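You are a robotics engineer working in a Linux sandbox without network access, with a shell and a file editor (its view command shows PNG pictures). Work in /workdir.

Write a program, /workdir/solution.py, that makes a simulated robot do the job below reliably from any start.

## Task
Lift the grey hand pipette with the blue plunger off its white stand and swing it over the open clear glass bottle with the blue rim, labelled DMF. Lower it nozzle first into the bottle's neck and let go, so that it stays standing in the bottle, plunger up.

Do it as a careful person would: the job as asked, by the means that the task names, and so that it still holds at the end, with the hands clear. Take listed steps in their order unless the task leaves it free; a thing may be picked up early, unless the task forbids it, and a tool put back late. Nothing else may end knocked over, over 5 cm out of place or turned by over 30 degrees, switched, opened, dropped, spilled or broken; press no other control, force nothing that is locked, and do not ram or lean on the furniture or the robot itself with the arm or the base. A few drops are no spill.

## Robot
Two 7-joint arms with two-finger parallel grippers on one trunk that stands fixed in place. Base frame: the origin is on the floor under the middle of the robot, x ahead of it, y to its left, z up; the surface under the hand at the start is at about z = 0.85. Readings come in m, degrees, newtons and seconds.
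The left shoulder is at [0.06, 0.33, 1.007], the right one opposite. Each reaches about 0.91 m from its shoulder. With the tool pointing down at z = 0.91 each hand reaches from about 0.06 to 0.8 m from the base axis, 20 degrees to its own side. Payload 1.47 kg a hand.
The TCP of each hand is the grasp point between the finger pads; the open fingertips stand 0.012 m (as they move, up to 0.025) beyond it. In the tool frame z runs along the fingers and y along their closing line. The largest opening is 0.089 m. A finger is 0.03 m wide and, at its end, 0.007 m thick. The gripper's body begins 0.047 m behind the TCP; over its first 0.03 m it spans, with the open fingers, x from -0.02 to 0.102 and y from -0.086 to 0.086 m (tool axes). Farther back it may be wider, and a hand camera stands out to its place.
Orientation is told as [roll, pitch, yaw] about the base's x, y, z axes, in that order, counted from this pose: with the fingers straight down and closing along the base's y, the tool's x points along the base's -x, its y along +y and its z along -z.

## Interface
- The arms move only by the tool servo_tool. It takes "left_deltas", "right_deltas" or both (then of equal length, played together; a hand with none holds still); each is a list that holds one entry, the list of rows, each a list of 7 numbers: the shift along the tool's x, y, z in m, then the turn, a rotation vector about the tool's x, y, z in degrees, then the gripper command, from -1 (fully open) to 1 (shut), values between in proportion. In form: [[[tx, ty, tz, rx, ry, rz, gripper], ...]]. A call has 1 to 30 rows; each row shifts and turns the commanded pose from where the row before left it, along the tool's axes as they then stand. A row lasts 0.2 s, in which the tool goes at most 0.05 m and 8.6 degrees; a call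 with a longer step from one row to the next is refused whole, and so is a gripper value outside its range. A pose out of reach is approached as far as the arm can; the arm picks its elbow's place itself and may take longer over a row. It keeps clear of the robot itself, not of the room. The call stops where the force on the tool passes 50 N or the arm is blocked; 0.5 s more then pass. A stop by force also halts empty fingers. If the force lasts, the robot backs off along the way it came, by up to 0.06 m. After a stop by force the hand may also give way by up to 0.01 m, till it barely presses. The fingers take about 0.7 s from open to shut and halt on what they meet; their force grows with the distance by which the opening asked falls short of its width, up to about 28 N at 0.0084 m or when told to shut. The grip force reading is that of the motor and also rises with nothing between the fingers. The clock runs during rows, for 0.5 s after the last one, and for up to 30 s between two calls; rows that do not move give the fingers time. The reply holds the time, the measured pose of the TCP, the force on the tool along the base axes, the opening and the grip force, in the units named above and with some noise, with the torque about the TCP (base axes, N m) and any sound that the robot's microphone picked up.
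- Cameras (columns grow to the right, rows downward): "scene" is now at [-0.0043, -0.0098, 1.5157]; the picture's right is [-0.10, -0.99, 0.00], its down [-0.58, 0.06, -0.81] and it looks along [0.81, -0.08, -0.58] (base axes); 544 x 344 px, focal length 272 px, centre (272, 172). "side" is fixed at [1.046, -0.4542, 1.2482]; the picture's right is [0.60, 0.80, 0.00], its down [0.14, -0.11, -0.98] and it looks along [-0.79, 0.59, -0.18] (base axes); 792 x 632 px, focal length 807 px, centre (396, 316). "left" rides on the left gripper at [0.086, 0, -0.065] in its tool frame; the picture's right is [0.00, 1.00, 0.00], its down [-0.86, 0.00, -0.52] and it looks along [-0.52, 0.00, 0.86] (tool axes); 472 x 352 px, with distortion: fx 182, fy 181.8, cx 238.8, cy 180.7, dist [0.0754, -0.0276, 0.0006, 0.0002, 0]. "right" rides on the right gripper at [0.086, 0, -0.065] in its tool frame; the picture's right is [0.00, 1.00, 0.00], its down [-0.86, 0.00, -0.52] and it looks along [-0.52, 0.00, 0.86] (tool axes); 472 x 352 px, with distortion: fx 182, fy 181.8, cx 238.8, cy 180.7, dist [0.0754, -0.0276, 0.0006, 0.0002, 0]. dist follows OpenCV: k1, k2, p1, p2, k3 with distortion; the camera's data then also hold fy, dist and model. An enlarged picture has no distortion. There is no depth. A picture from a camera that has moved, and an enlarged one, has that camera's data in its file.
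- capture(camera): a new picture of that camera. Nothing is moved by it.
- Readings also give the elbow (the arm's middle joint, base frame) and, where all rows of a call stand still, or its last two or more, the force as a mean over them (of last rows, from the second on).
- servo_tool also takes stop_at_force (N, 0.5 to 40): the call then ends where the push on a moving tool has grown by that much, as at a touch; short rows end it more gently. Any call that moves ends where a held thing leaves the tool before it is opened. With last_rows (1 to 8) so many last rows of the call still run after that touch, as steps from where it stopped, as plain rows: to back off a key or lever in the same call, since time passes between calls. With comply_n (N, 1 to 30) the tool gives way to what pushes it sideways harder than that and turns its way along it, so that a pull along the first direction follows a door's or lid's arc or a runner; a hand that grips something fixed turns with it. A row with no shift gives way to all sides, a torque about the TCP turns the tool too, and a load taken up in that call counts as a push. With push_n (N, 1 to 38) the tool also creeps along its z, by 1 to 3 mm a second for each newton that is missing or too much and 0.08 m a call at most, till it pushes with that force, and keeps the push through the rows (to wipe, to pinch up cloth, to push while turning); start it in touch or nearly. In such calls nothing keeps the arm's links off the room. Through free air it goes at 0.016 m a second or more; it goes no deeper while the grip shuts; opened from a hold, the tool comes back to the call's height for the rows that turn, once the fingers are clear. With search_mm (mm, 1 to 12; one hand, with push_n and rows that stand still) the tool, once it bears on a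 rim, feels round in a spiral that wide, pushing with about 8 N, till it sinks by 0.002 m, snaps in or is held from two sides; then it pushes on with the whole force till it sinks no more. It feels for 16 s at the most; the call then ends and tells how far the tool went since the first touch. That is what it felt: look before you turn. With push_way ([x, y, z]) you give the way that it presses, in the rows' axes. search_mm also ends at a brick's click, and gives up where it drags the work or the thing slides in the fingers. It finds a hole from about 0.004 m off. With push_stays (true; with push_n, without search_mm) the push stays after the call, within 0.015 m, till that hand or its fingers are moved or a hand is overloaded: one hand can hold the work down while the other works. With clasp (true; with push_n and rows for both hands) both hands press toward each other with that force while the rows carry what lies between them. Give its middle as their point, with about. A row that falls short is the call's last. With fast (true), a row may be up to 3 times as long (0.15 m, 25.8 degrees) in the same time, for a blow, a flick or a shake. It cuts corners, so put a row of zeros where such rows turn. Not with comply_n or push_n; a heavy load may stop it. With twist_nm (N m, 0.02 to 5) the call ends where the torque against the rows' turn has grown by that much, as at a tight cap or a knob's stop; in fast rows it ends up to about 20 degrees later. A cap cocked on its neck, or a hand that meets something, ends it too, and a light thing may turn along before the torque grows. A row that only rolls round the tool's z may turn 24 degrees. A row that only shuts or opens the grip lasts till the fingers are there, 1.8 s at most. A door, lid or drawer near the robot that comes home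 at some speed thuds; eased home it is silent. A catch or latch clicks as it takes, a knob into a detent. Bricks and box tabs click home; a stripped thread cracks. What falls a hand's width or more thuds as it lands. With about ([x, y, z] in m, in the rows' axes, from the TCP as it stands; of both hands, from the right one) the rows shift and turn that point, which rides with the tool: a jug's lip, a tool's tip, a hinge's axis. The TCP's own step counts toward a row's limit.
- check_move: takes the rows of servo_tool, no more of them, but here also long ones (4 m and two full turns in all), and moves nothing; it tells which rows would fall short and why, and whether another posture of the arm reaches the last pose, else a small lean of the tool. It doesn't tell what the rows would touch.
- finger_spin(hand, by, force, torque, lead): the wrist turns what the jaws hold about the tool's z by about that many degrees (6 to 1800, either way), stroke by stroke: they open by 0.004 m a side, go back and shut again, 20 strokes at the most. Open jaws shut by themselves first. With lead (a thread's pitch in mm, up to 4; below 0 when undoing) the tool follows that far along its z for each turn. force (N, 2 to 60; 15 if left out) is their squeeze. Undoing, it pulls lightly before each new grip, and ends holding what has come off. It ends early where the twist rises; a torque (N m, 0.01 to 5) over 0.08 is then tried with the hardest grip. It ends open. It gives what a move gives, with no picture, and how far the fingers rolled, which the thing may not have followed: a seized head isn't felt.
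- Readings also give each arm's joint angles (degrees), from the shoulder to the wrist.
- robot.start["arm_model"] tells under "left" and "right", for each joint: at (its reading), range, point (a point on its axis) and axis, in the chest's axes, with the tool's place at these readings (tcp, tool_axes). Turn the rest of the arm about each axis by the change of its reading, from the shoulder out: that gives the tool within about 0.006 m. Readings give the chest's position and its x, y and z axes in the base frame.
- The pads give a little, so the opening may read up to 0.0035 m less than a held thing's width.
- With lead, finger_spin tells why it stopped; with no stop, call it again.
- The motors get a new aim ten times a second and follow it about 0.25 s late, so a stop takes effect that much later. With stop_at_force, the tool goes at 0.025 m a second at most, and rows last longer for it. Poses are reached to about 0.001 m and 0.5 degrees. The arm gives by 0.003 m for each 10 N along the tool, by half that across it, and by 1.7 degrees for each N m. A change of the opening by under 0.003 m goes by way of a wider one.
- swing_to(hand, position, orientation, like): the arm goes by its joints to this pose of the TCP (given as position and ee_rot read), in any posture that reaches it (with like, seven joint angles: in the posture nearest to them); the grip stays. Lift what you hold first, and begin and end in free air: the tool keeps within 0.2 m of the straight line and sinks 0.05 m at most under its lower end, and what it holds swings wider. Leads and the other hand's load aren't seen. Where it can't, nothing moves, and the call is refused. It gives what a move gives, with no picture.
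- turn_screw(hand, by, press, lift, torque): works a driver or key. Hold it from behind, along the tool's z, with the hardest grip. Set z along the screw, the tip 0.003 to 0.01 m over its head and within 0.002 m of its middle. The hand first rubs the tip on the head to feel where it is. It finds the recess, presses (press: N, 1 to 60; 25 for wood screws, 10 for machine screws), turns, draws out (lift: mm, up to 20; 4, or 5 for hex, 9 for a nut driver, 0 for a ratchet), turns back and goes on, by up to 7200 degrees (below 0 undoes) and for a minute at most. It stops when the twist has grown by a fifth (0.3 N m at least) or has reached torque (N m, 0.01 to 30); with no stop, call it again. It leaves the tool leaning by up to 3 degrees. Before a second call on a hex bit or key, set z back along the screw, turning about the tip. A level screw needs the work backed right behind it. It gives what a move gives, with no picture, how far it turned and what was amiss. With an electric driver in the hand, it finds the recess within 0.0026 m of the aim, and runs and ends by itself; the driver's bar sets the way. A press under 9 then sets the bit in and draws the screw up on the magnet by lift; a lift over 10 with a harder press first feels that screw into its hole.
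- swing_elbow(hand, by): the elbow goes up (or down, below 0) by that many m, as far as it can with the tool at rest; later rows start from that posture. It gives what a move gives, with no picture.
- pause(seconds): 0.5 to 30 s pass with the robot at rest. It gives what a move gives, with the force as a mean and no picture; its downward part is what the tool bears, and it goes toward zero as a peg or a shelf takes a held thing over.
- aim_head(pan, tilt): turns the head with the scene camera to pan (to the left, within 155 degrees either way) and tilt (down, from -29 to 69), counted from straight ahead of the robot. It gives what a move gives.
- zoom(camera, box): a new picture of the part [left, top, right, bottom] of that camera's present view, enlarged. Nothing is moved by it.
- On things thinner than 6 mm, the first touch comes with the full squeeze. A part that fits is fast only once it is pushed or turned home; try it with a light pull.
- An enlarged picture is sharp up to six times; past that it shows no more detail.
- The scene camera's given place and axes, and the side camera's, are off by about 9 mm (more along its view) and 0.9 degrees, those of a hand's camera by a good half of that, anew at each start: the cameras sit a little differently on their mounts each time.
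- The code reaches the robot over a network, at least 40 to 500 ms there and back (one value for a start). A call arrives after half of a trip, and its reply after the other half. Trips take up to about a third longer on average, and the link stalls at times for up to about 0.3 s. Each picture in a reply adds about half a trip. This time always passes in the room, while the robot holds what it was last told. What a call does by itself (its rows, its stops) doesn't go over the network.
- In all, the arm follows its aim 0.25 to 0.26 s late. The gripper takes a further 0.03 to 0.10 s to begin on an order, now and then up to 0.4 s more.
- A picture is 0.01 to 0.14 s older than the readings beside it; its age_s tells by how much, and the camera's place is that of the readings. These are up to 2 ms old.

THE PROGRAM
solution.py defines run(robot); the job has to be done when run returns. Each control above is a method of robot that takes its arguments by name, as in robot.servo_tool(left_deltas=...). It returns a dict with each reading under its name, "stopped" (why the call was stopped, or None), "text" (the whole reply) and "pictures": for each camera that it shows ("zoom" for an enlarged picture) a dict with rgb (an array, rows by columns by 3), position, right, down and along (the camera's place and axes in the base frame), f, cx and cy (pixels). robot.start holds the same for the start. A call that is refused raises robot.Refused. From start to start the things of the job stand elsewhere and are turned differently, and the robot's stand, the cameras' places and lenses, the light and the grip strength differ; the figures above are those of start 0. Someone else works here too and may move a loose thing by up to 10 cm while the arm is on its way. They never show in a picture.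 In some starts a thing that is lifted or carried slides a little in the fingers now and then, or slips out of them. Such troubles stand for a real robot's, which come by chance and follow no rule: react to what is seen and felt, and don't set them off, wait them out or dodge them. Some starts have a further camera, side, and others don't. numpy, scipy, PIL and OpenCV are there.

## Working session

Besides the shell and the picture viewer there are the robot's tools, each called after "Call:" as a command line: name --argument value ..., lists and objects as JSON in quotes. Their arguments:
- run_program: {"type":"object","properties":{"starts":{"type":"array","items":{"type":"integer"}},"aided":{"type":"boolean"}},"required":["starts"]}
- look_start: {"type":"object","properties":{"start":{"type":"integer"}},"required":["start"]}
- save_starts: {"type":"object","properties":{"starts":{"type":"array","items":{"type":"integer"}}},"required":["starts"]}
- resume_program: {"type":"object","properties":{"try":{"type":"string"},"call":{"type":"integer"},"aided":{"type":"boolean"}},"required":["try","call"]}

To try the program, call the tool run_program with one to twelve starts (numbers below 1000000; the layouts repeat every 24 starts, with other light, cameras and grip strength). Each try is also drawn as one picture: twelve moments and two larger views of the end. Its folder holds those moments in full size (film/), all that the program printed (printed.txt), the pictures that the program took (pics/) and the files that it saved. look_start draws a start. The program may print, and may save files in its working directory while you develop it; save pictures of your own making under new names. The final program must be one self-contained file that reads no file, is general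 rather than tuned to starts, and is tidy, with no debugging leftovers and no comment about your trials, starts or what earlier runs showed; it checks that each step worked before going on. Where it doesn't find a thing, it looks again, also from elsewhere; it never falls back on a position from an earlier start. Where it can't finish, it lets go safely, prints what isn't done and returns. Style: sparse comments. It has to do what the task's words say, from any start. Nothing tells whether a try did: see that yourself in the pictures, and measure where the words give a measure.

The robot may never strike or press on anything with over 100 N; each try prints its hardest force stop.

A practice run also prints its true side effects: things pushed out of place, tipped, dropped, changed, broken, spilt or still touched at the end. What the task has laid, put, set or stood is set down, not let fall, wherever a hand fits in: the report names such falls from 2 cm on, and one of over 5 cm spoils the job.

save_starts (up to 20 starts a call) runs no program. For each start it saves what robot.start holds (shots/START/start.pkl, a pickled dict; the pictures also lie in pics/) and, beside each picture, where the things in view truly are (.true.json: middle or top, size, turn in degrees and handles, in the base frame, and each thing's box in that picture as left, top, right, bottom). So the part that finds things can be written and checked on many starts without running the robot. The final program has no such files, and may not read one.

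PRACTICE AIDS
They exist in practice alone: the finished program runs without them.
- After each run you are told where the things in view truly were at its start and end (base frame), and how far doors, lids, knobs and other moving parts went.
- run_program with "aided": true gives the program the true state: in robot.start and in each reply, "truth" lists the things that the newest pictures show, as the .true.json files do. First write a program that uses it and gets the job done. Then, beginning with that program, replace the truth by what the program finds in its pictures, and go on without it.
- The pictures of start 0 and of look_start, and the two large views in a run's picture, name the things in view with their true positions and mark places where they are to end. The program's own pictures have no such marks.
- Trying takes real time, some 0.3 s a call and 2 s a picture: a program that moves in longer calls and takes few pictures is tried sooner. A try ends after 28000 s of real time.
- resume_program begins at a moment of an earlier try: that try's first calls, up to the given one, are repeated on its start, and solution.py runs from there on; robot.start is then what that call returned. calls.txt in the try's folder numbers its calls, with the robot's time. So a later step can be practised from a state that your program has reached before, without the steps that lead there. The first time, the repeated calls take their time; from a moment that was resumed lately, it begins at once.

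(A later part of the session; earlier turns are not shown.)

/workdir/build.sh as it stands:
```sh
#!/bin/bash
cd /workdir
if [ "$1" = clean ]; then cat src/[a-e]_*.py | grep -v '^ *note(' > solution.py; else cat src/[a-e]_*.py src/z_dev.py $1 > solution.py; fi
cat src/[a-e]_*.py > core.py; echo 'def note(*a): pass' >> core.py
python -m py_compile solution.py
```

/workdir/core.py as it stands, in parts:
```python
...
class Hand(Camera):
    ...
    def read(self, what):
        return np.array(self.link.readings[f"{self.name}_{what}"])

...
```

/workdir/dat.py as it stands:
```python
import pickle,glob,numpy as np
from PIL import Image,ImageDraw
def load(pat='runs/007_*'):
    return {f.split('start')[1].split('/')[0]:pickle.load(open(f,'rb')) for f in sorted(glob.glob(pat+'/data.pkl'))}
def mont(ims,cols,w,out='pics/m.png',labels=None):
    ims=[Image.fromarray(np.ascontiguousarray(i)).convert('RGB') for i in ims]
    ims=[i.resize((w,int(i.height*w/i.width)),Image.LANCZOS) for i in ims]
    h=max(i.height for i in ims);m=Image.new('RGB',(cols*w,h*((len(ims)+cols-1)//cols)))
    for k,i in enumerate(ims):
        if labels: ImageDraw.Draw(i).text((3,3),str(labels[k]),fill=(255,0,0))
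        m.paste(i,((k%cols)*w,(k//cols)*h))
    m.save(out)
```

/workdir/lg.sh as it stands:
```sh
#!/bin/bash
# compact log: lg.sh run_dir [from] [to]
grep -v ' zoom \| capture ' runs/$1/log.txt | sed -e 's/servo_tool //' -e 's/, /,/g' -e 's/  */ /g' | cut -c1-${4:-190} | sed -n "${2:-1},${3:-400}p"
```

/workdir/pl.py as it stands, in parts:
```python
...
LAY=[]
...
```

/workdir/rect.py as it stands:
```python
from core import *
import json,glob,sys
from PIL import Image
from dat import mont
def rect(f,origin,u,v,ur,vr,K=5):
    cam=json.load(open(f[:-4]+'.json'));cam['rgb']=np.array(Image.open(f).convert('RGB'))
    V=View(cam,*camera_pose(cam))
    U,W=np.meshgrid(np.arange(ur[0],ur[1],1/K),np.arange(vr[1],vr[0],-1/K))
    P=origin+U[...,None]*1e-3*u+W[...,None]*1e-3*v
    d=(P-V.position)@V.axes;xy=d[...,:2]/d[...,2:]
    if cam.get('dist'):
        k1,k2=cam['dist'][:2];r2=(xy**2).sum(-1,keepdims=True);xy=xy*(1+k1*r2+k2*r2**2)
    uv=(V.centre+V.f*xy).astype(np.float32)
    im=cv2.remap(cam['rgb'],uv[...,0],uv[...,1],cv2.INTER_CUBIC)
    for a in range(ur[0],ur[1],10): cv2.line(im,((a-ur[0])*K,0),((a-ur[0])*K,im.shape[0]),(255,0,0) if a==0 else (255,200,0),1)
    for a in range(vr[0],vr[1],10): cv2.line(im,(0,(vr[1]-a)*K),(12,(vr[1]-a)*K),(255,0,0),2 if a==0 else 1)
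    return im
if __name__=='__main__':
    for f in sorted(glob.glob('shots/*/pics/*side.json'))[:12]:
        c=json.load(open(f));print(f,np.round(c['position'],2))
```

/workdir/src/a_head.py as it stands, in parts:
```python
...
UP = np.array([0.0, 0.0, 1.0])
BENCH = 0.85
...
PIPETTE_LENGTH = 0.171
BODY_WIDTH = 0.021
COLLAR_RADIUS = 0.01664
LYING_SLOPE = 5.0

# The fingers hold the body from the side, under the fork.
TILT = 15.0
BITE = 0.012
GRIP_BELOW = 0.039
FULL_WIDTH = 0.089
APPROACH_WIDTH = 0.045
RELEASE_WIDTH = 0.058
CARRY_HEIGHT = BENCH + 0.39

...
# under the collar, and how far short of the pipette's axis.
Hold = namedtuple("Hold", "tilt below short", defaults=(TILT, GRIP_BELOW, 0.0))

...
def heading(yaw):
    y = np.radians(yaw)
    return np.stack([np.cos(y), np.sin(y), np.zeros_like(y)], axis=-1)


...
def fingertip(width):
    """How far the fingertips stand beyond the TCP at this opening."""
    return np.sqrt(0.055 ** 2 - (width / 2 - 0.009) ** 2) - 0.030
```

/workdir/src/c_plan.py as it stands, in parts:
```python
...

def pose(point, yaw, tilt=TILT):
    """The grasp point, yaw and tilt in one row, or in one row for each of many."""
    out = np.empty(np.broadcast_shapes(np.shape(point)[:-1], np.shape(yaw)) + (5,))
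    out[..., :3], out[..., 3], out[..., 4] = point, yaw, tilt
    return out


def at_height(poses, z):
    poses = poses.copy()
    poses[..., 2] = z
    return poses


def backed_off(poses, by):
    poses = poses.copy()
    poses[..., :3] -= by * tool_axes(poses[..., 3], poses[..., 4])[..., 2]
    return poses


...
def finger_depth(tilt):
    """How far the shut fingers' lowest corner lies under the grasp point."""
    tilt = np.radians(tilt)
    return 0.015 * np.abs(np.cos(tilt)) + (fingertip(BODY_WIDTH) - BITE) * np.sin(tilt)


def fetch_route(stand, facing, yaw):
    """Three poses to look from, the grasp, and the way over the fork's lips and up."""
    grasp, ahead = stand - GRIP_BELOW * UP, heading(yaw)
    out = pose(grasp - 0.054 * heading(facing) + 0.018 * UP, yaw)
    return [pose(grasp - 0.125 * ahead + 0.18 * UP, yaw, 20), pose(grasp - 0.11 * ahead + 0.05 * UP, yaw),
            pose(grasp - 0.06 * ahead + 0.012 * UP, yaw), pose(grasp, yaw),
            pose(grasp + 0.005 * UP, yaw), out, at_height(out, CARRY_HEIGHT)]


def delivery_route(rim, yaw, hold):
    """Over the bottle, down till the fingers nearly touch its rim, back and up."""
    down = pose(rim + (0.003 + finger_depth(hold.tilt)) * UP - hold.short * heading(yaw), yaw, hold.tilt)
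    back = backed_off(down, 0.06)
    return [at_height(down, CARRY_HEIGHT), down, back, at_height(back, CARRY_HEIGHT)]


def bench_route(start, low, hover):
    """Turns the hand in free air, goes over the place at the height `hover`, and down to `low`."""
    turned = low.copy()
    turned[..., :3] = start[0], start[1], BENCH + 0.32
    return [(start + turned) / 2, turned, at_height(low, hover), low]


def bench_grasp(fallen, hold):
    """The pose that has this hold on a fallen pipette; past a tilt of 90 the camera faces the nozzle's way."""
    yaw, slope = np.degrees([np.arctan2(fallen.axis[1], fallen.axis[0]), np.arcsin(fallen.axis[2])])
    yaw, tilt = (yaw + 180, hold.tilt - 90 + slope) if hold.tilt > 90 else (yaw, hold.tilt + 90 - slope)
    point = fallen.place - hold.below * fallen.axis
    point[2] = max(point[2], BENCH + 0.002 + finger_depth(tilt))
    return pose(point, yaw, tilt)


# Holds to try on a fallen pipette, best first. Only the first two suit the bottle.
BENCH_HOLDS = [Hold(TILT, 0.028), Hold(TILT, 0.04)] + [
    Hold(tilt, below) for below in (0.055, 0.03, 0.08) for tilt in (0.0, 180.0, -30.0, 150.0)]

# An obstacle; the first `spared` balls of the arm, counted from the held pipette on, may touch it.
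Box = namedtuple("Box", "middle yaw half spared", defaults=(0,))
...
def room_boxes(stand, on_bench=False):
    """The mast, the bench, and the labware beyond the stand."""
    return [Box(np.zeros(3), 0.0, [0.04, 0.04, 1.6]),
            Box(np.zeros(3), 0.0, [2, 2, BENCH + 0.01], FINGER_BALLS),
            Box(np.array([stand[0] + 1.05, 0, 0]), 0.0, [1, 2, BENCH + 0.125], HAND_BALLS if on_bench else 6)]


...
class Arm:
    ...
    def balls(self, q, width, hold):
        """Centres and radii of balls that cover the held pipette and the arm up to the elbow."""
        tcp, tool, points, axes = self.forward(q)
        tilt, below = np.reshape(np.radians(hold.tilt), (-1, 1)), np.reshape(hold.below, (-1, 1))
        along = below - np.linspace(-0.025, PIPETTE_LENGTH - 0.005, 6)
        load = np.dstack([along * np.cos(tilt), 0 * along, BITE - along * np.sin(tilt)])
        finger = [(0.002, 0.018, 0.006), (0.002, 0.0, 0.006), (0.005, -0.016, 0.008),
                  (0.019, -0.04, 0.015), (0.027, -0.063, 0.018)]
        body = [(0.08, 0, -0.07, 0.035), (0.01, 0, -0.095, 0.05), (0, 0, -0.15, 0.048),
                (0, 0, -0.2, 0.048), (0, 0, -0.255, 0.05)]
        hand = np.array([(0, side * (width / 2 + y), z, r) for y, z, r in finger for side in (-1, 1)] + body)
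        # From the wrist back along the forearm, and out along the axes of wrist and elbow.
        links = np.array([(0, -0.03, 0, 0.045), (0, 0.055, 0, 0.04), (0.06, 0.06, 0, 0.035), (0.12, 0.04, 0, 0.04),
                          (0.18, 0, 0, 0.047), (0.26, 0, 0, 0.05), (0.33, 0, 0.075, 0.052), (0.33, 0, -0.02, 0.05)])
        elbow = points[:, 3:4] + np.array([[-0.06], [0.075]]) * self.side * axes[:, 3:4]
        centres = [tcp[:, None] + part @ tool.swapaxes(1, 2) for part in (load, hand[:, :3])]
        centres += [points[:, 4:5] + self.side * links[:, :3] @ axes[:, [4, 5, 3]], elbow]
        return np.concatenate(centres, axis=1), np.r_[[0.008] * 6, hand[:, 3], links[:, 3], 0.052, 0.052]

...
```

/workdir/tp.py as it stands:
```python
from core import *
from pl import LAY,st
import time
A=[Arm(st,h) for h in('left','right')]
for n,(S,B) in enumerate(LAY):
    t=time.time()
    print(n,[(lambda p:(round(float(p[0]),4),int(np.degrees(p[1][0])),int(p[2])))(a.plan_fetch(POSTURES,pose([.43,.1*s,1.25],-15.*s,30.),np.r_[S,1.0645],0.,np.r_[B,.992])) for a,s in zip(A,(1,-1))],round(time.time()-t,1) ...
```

```bash
cd /workdir && ./lg.sh 018_start19; ls runs/018_start19/pics; cat > /tmp/r.py <<'EOF'
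import sys; sys.path.insert(0,'/workdir')
from rect import *
fs=sorted(glob.glob('runs/018_start19/pics/*zoom*.png'))
fs=[f for f in fs if np.linalg.norm(np.array(json.load(open(f[:-4]+'.json'))['position'])-[.8,-.67,1.25])<.05]
print(fs)
mont([np.array(Image.open(f).convert('RGB')) for f in fs],2,800)
EOF
python /tmp/r.py
```

```text
1 t=2.8 l [0.2798,0.4505,1.2809] [-0.1,-0.2,-0.1] q[58,-44,-31,84,-28,132,-165] F[0.7,-0.4,-0.7] w0.0094 0.1 
2 t=5.2 r [0.2825,-0.4498,1.2814] [-0.1,0.0,0.0] q[66,-47,-31,83,-32,135,-160] F[-0.3,0.5,0.3] w0.0097 0.1 
3 t=6.5 aim_head {'pan': 0,'tilt': 38}
 # find scene True 1 0.816 [ 0.6888 -0.0283 0.9867] [ 0. -0. 1.] 0.812
 # find scene False 1 0.952 [ 0.5554 -0.1073 1.0568] [ 0. -0. 1.] 0.975
13 t=12.6 swing_to l [0.4202,0.1026,1.2561] [-0.1,60.0,164.9] q[59,-44,-12,132,-52,47,53] F[-1.3,0.0,0.5] w0.0094 0.1 
14 t=14.2 l [0.4203,0.1028,1.2561] [-0.1,60.0,164.9] q[59,-44,-12,132,-52,47,53] F[0.8,-0.6,0.8] w0.0886 0.0 
16 t=15.7 l [0.4203,0.1028,1.2561] [-0.1,60.0,164.9] q[59,-44,-12,132,-52,47,53] F[0.2,-0.7,0.2] w0.0447 0.0 
 # calibrate 1.0 [-3.9423 3.9708 -4.5353]
18 t=19.0 l [0.5507,0.0419,1.2155] [0.7,80.2,120.7] q[112,-58,-74,125,-57,4,2] F[0.1,-0.5,0.4] w0.0447 0.1 
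19 t=21.7 l [0.5622,0.0167,1.1034] [-10.9,86.7,88.6] q[126,-97,-79,122,-50,21,-39] F[0.3,0.7,0.0] w0.0447 0.1 stopped in row 7 (left hand): the arm was blocked (forearm on something outside)
 TEXT clock: 21.7 | left_position: [0.5622,0.0167,1.1034] | left_ee_rot: [-10.9,86.7,88.6] | left_contact_force: [0.3,0.7,0.0] | left_torque: [-0.03,0.01,-0.01] | left_grip_width: 0.0447 | l
 # SETBACK the left hand stopped 0.040 m short
000_left.json
000_left.png
000_right.json
000_right.png
000_scene.json
000_scene.png
000_side.json
000_side.png
005_scene.json
005_scene.png
006_zoom.json
006_zoom.png
007_zoom.json
007_zoom.png
008_zoom.json
008_zoom.png
009_zoom.json
009_zoom.png
010_zoom.json
010_zoom.png
011_zoom.json
011_zoom.png
012_zoom.json
012_zoom.png
013_zoom.json
013_zoom.png
017_zoom.json
017_zoom.png
019_zoom.json
019_zoom.png
['runs/018_start19/pics/010_zoom.png', 'runs/018_start19/pics/011_zoom.png', 'runs/018_start19/pics/012_zoom.png', 'runs/018_start19/pics/013_zoom.png']
```

View /workdir/pics/m.png

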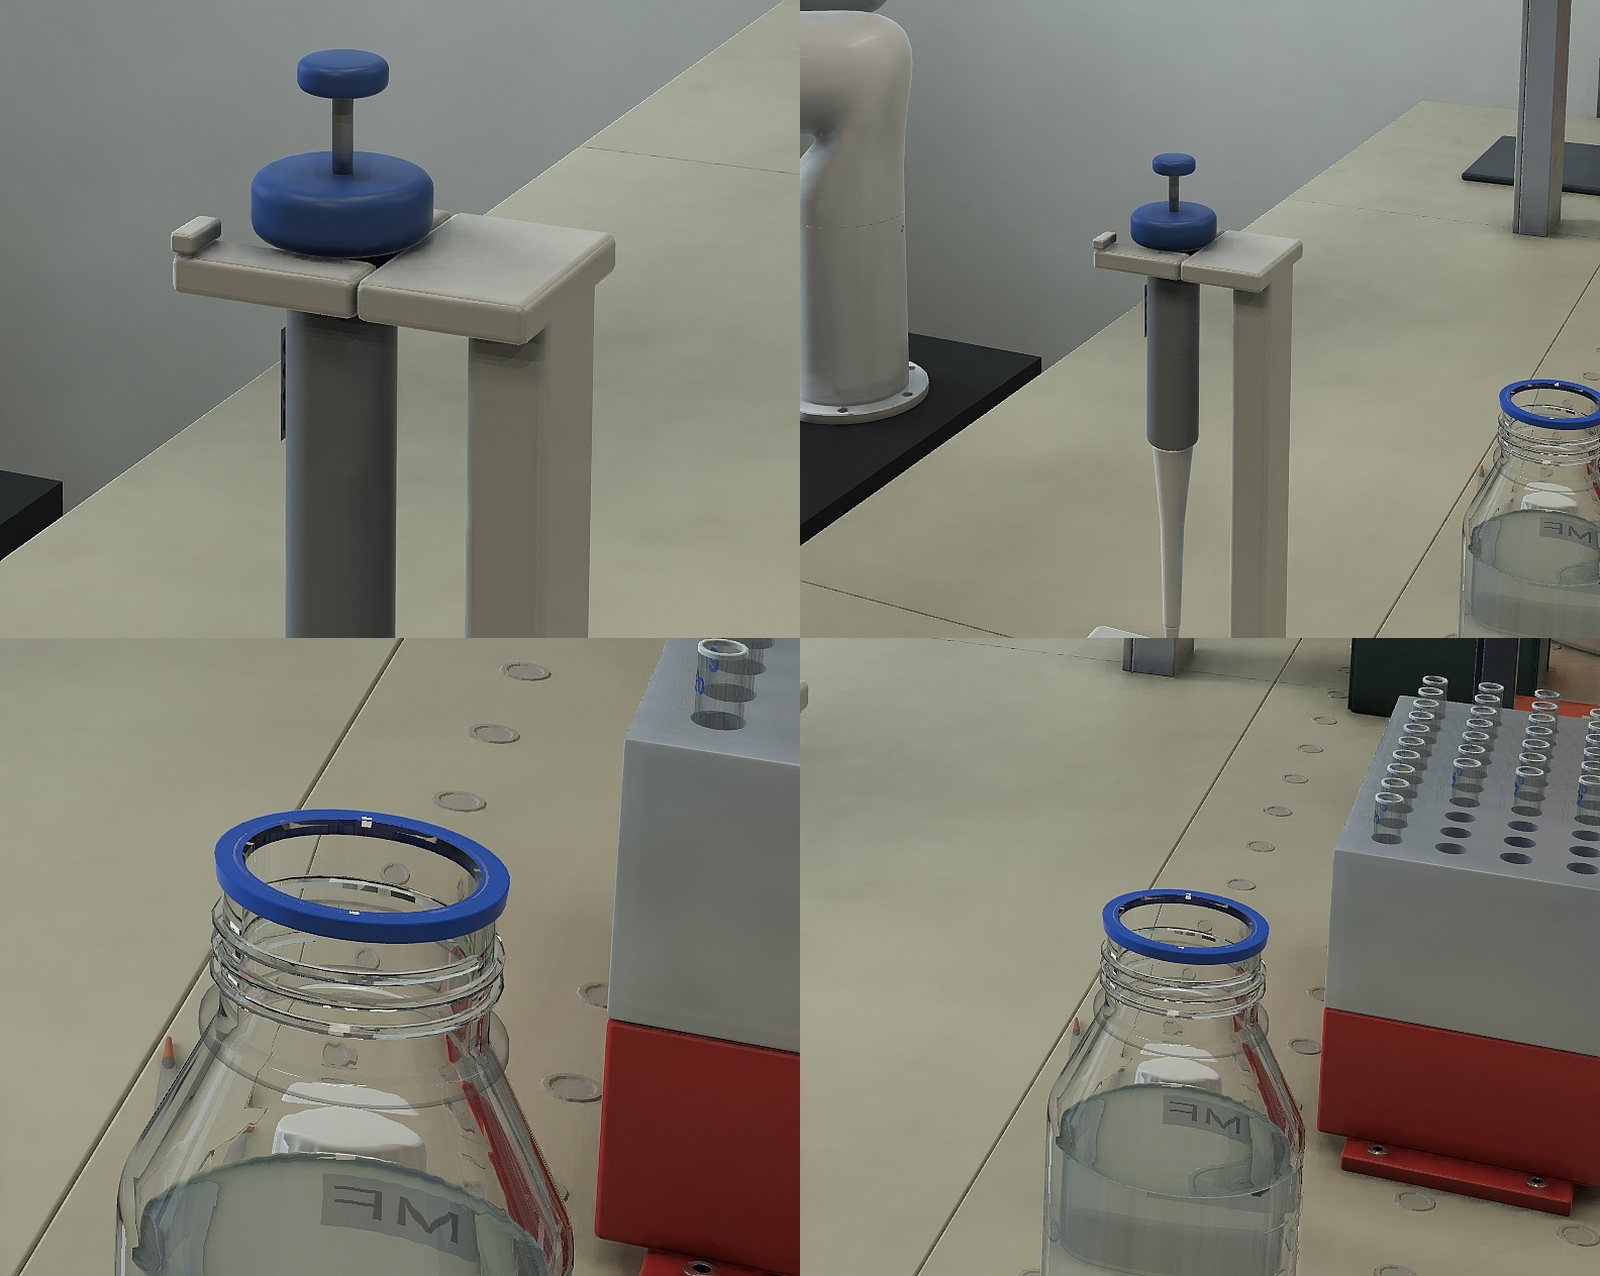

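```bash
cd /workdir && cat > /tmp/acc.py <<'EOF'
import sys,re,glob; sys.path.insert(0,'/workdir')
from pl import *
for d in sorted(glob.glob('runs/0[01]*_start*')):
    try: L=open(d+'/log.txt').read().split('\n')
    except: continue
    if int(d[5:8])<9: continue
    s=int(d.split('start')[1])%24;B=LAY[s][1];o=[];p=None
    for l in L:
        m=re.match(r'\d+ t=\S+ \S+ [lr] \[([^\]]*)\]',l)
        if m: p=np.array(eval(m[1]))
        m=re.match(r' *# find (left|right) True 1 \S+ \[([^\]]*)\] \[[^\]]*\] (\S+)',l)
        if m:
            v=np.array(m[2].split(),float)
            if float(m[3])>.42: o.append('%.2f:(%.1f %.1f %.1f)'%(np.linalg.norm(p[:2]-B),*((v-np.r_[B,.992])*1e3)))
    print(d[5:],' '.join(o[:5]))
EOF
python /tmp/acc.py
```

```text
009_start1008 
009_start1009 
009_start1010 
009_start1011 
009_start1012 
009_start1013 
009_start1014 
009_start1015 
009_start1016 
009_start1017 
009_start1018 
009_start1019 
010_start1012 
010_start1014 
010_start13 
010_start17 
011_start24 
011_start27 
011_start30 
011_start33 
012_start25 0.43:(0.2 0.2 0.4) 0.24:(0.2 0.5 -0.7) 0.24:(0.0 0.7 -0.5) 0.24:(0.1 0.4 -0.5) 0.24:(0.3 0.6 -0.4)
012_start28 0.50:(2.6 0.4 -2.4) 0.24:(0.6 0.7 -2.4) 0.49:(2.6 0.5 -2.3) 0.69:(1.8 1.1 -0.9) 0.69:(2.0 1.1 -0.3)
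012_start29 0.28:(0.5 0.1 0.8) 0.27:(0.3 -0.2 0.2) 0.19:(-0.4 -0.3 -1.1) 0.27:(0.3 -0.2 0.4) 0.27:(0.5 -0.2 0.4)
012_start31 0.42:(0.5 0.3 -0.1) 0.38:(0.6 0.5 -0.1)
012_start32 0.38:(1.3 0.2 0.6) 0.33:(1.6 0.5 -0.1) 0.38:(1.6 -0.2 0.3) 0.38:(1.7 -0.3 0.1) 0.38:(1.8 -0.3 0.2)
012_start34 0.35:(-0.1 -0.8 -0.1) 0.35:(0.3 -0.9 -0.3)
013_start25 
014_start25 
015_start1014 0.33:(2.0 0.8 0.1) 0.01:(-0.1 -0.1 0.1) 0.01:(-0.2 -0.4 0.0) 0.01:(0.1 -0.3 -1.1)
015_start25 0.43:(0.3 -0.2 -0.7)
015_start34 0.35:(-0.1 -0.8 -0.6)
016_start25 0.43:(0.1 0.3 0.2)
016_start34 0.35:(-0.1 -1.1 -0.1)
017_start25 0.43:(-0.2 0.0 -0.5)
017_start34 0.35:(0.2 -0.8 -0.5)
018_start19 
```

```bash
cd /workdir && ./lg.sh 017_start25 | tail -22; ls runs/017_start25/pics | tail -14; python - <<'EOF'
from dat import *
fs=sorted(glob.glob('runs/017_start25/pics/*.png'))[-7:]
mont([np.array(Image.open(f).convert('RGB')) for f in fs[:6]],3,520,labels=[f[-14:] for f in fs])
EOF
```

```text
 # calibrate 1.0 [-8.4453 0.0472 -2.7316]
 # find left False 1 0.971 [ 0.4998 -0.0701 1.0639] [0. 0. 1.] 0.713
 # facing 0.0 0.895
 # find left True 1 0.842 [0.5608 0.291 0.9915] [-0. -0. 1.] 0.925
 # stay 0.064 0.0
20 t=22.5 l [0.377,-0.069,1.0771] [-0.4,75.3,179.8] q[78,-7,-3,130,-86,70,121] F[0.6,-0.7,-0.5] w0.045 0.1 
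 # find left False 1 0.948 [ 0.5003 -0.0704 1.0639] [0. 0. 1.] 0.988
22 t=24.2 l [0.4298,-0.0711,1.0397] [-0.4,74.8,179.4] q[73,0,-6,129,-92,63,126] F[-1.1,1.0,0.3] w0.045 0.1 
 # find left False 1 0.923 [ 0.5005 -0.0704 1.064 ] [0. 0. 1.] 0.988
24 t=26.6 l [0.4904,-0.0724,1.03] [-0.4,74.8,179.4] q[68,6,-10,123,-97,56,127] F[0.0,-0.1,-0.1] w0.045 0.0 
25 t=27.8 l [0.4888,-0.0696,1.0275] [1.6,75.3,-178.2] q[69,6,-10,124,-97,56,128] F[1.5,0.2,-0.2] w0.045 0.0 
 # find left False 1 0.915 [ 0.5007 -0.0704 1.0643] [0. 0. 1.] 0.963
27 t=29.1 l [0.4888,-0.0697,1.0276] [1.5,75.3,-178.3] q[69,6,-10,124,-97,56,128] F[-0.6,0.2,-0.2] w0.0205 23.0 
28 t=30.3 l [0.4884,-0.0697,1.0333] [-0.4,74.7,179.3] q[68,5,-10,124,-97,56,126] F[0.1,-1.6,-0.9] w0.0205 23.0 
 # find left False 8 0.911 [ 0.5007 -0.0702 1.0697] [ 0.0084 -0.0057 0.9999] 0.975
 # hold 14.819 0.04 0.0
30 t=32.3 l [0.4348,-0.0702,1.0468] [-0.3,75.2,179.8] q[72,0,-5,128,-92,63,125] F[0.4,0.6,-0.7] w0.0205 23.2 
31 t=34.3 l [0.4297,-0.0703,1.0512] [179.3,80.1,-0.4] q[80,10,-9,132,-109,86,144] F[-1.0,-0.1,-0.5] w0.0205 23.3 
32 t=36.5 l [0.4335,-0.0734,1.2382] [179.8,79.8,-0.4] q[77,-7,-7,122,-109,77,119] F[0.2,0.1,-1.6] w0.0205 23.0 
34 t=39.0 l [0.4356,0.13,1.1379] [179.9,79.8,-0.3] q[69,-40,-17,162,-127,74,129] F[0.9,0.2,-0.5] w0.0205 23.0 
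36 t=41.5 l [0.4341,-0.07,1.2386] [179.9,79.7,-0.2] q[77,-8,-7,123,-109,77,119] F[0.0,-0.5,-1.0] w0.0093 20.6 
 # SETBACK the pipette slipped out of the fingers
024_zoom.json
024_zoom.png
026_zoom.json
026_zoom.png
030_zoom.json
030_zoom.png
033_zoom.json
033_zoom.png
038_left.json
038_left.png
041_left.json
041_left.png
043_left.json
043_left.png
```

View /workdir/pics/m.png

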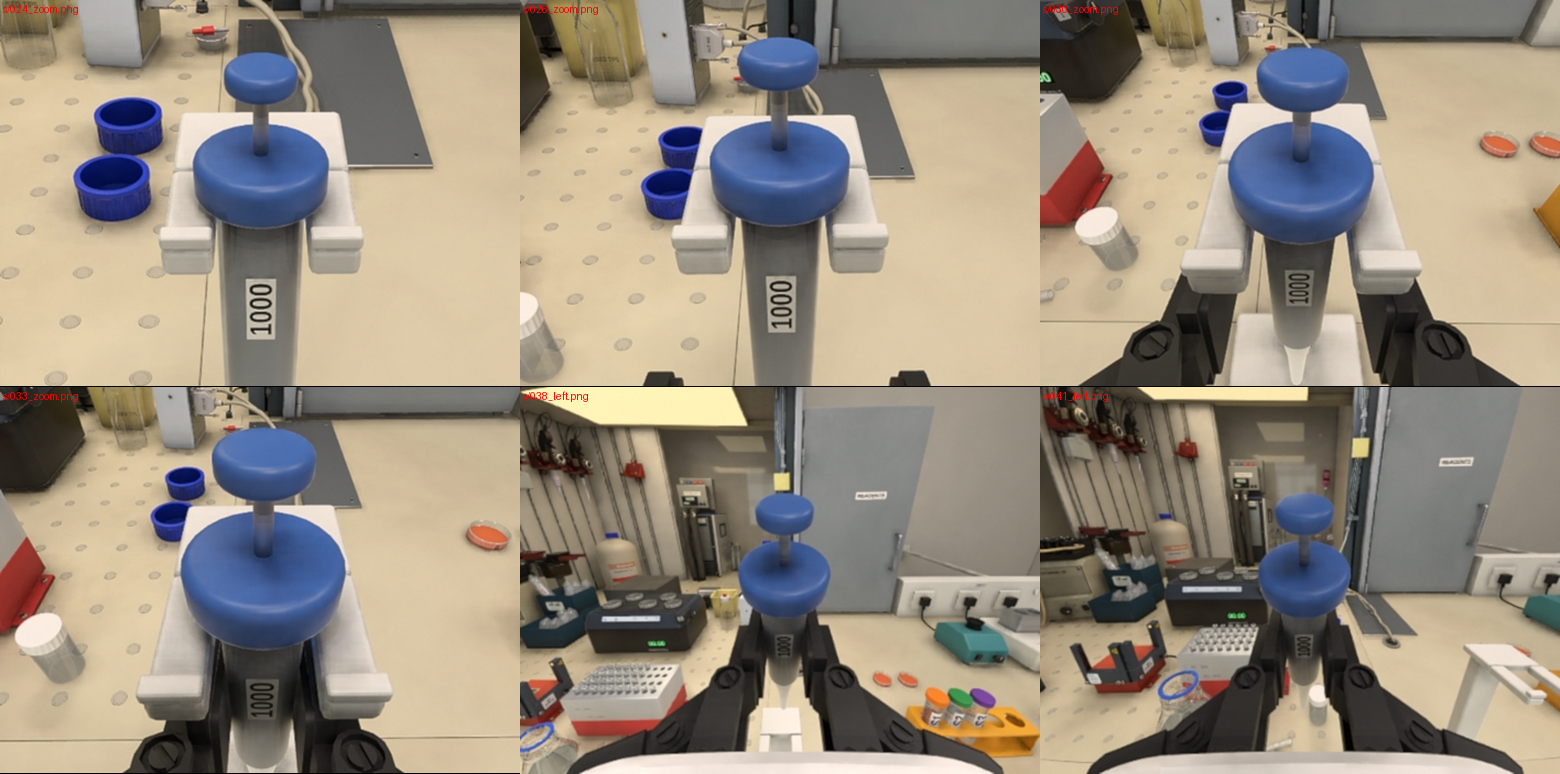

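```bash
cd /workdir && python - <<'EOF'
from dat import *
mont([np.array(Image.open('runs/017_start25/pics/043_left.png').convert('RGB'))],1,1100)
EOF
ls runs/017_start25/film; tail -5 runs/017_start25/calls.txt
```

```text
00_0s.png
01_6s.png
02_6s.png
03_6s.png
04_14s.png
05_20s.png
06_20s.png
07_27s.png
08_32s.png
09_39s.png
10_39s.png
11_42s.png
33 36.5 s capture
34 39.0 s servo_tool
35 39.0 s capture
36 41.5 s servo_tool
37 41.5 s capture
```

View /workdir/pics/m.png

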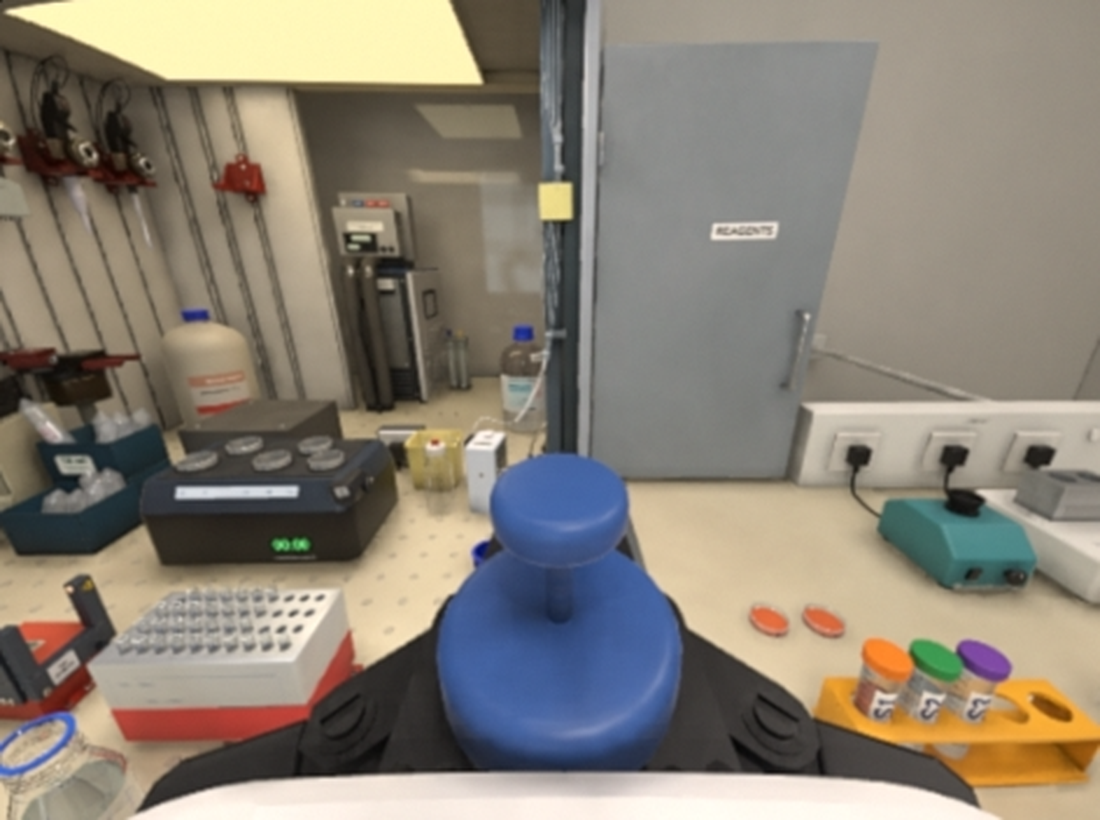

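```bash
cd /workdir && cp -r src src_v2 && python - <<'EOF'
import re
def sub(f,a,b):
    s=open(f).read(); assert s.count(a)==1,(f,a,s.count(a)); open(f,'w').write(s.replace(a,b))
f='src/a_head.py'
sub(f,'''LYING_SLOPE = 5.0

# The fingers hold the body from the side, under the fork.
TILT = 15.0
BITE = 0.012
GRIP_BELOW = 0.039
''','''LYING_SLOPE = 5.0
RACK_TOP = BENCH + 0.125

# Level fingers hold the body under the fork. They carry it tipped up a little,
# so that a pipette that slides comes to hang on them by its collar.
BITE = 0.005
GRIP_BELOW = 0.031
CARRY_TILT = -7.0
LEAN = 8.0
''')
sub(f,'defaults=(TILT, GRIP_BELOW, 0.0)','defaults=(0.0, GRIP_BELOW, 0.0)')
f='src/c_plan.py'
sub(f,'def pose(point, yaw, tilt=TILT):','def pose(point, yaw, tilt=0.0):')
sub(f,'(fingertip(BODY_WIDTH) - BITE) * np.sin(tilt)','(fingertip(BODY_WIDTH) - BITE) * np.abs(np.sin(tilt))')
s=open(f).read()
a=s.index('def fetch_route'); b=s.index('def bench_route')
s=s[:a]+'''def fetch_route(stand, facing, yaw):
    """Three poses to look from, the grasp, and the way over the fork's lips, out and up."""
    grasp, ahead = stand - GRIP_BELOW * UP, heading(yaw)
    lifted = grasp + 0.0055 * UP
    out = lifted - 0.056 * heading(facing)
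    tipped = pose(out + 0.02 * UP, yaw, CARRY_TILT)
    return [pose(grasp - 0.125 * ahead + 0.175 * UP, yaw, 20), pose(grasp - 0.11 * ahead + 0.04 * UP, yaw, 8),
            pose(grasp - 0.065 * ahead, yaw), pose(grasp, yaw),
            pose(lifted, yaw), pose(out, yaw), tipped, at_height(tipped, CARRY_HEIGHT)]


def in_neck(rim, yaw, hold, height, lean):
    """The pose, so high over the rim, that puts the pipette's axis through the neck, leaning away from the hand."""
    ahead = (height + 0.008) * np.tan(np.radians(lean)) - hold.short / np.cos(np.radians(lean))
    return pose(rim + height * UP + ahead * heading(yaw), yaw, hold.tilt + lean)


def delivery_route(rim, yaw, hold):
    """Over the bottle, nozzle at its mouth, shaft in, body in; then back and up.

    The last lean keeps the wrist above the racks."""
    entry = in_neck(rim, yaw, hold, PIPETTE_LENGTH + 0.02 - hold.below, np.clip(CARRY_TILT - hold.tilt, -LEAN, LEAN))
    tilt = hold.tilt + LEAN
    wrist = RACK_TOP + 0.054 - min(length * np.sin(np.radians(tilt)) for length in (0.14, 0.26))
    down = in_neck(rim, yaw, hold, max(0.044 - hold.below, 0.0025 + finger_depth(tilt), wrist - rim[2]), LEAN)
    back = backed_off(down, 0.065 - hold.short)
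    return [at_height(entry, CARRY_HEIGHT), entry, in_neck(rim, yaw, hold, 0.11 - hold.below, 0.0), down,
            back, at_height(back, CARRY_HEIGHT)]


def side_views(rim):
    """Poses from which the hand's camera sees the bottle beside the fingers."""
    yaw, aside = np.array(list(product(np.arange(-120.0, 121.0, 30.0), (-45, 45)))).T
    return at_height(pose(rim - 0.33 * heading(yaw + aside), yaw, CARRY_TILT), CARRY_HEIGHT)


'''+s[b:]
open(f,'w').write(s)
sub(f,'BENCH_HOLDS = [Hold(TILT, 0.028), Hold(TILT, 0.04)] + [','BENCH_HOLDS = [Hold(0.0, 0.028), Hold(15.0, 0.04)] + [')
sub(f,'[1, 2, BENCH + 0.125]','[1, 2, RACK_TOP]')
sub(f,'''        tilt, below = np.reshape(np.radians(hold.tilt), (-1, 1)), np.reshape(hold.below, (-1, 1))
        along = below - np.linspace(-0.025, PIPETTE_LENGTH - 0.005, 6)
        load = np.dstack([along * np.cos(tilt), 0 * along, BITE - along * np.sin(tilt)])''','''        tilt, below, short = np.reshape(hold, (3, -1, 1))
        along = below - np.linspace(-0.025, PIPETTE_LENGTH - 0.005, 6)
        load = along[..., None] * heading(-tilt)[..., [0, 2, 1]] + (BITE + short)[..., None] * UP''')
EOF
./build.sh; time python tp.py
```

```text
0 [(0.0482, 64, 0), (0.0474, 64, -18)] 2.4
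1 [(0.063, 88, 0), (0.0617, 64, -18)] 2.2
2 [(0.0487, 40, 0), (-1.0, 64, -18)] 2.6
3 [(0.0485, 40, 0), (0.0476, 88, -18)] 1.9
4 [(-1.0, 64, -18), (-1.0, 64, -18)] 2.0
5 [(0.0504, 40, 0), (0.0444, 64, -18)] 2.1
6 [(-1.0, 64, -18), (0.0473, 64, 0)] 1.8
7 [(0.0636, 64, 0), (0.0621, 64, -18)] 2.4
8 [(0.0485, 40, 0), (0.0474, 40, -18)] 2.4
9 [(0.0478, 40, 0), (0.0474, 64, -18)] 1.8
10 [(0.0485, 40, 0), (0.0474, 64, -18)] 1.8
11 [(0.0485, 40, 0), (0.0424, 40, -18)] 2.4
12 [(0.0485, 40, 0), (0.0424, 40, -18)] 2.0
13 [(-1.0, 64, -18), (-1.0, 64, -18)] 1.8
14 [(0.0481, 64, 0), (0.0472, 64, -18)] 2.1
15 [(0.0485, 40, 0), (0.0429, 40, -18)] 1.8
16 [(0.0473, 40, 0), (0.0421, 40, -18)] 1.7
17 [(-1.0, 64, -18), (0.0464, 88, -18)] 1.8
18 [(0.0416, 40, 0), (0.0474, 64, -18)] 1.9
19 [(0.0438, 40, 0), (0.0474, 40, -18)] 1.8
20 [(0.0482, 40, 0), (0.0478, 64, -18)] 3.0
21 [(0.0484, 40, 0), (0.0427, 40, -18)] 3.0
22 [(0.0485, 40, 0), (0.0478, 88, -18)] 1.8
23 [(0.0489, 40, 0), (-1.0, 64, -18)] 2.6
real	0m51.890s
user	0m51.271s
sys	0m0.680s
```

```bash
cd /workdir && cat dp.py
```

```text
from core import *
from pl import LAY,st
import sys
np.set_printoptions(precision=3,suppress=True,linewidth=200)
A={h:Arm(st,h) for h in('left','right')}
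print(np.degrees(A['left'].limits).T, np.degrees(A['right'].limits).T)
def fol(self,q,route,boxes,width):
    R=np.full((len(q),2+len(boxes)),.05);W=np.zeros((len(q),2+len(boxes)),int)
    for a,b in zip(route,route[1:]):
        for poses in between(a,b,.04,12):
            q,ok=self.solve(q,poses)
            sl=np.minimum(q-self.limits[:,0],self.limits[:,1]-q)
            c,r=self.balls(q,width)
            v=[np.where(ok,1,-1.),.1*sl.min(1)];w=[0*ok,sl.argmin(1)+1]
            for m,y,h in boxes:
                d=np.linalg.norm(np.maximum(np.abs((c-m)@turn(np.radians(y)*UP))-h,0),axis=2)-r
                v.append(d.min(1));w.append(d.argmin(1))
            v=np.array(v).T;w=np.array(w).T;W=np.where(v<R,w,W);R=np.minimum(R,v)
    return q,R,W
if __name__=='__main__':
  n=int(sys.argv[1]);S,B=LAY[n];S=np.r_[S,1.0645];B=np.r_[B,.992]
  for h,s in(('left',1),('right',-1)):
    a=A[h]
    for P in POSTURES[[0,3,2]]:
        gy=0.
        route=[pose([.43,.1*s,1.25],-15.*s,30.)[None]]+fetch_route(S,0.,np.array([gy]))
        q,R,W=fol(a,P[None],route,room_boxes(S)+[bottle_box(B)],.045)
        print(h,np.degrees(P[0]),'fetch',R[0],W[0],np.degrees(q[0]).round())
        y=np.arange(-110,-40,15.)*s
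        q,R,W=fol(a,q.repeat(len(y),0),[route[-1].repeat(len(y),0)]+delivery_route(B,y)[:3],room_boxes(S)+[stand_box(S,0.)],.058)
        for k in range(len(y)): print('   ',y[k],R[k],W[k],np.degrees(q[k]).round(),a.forward(q[k:k+1])[2][0,3])
```

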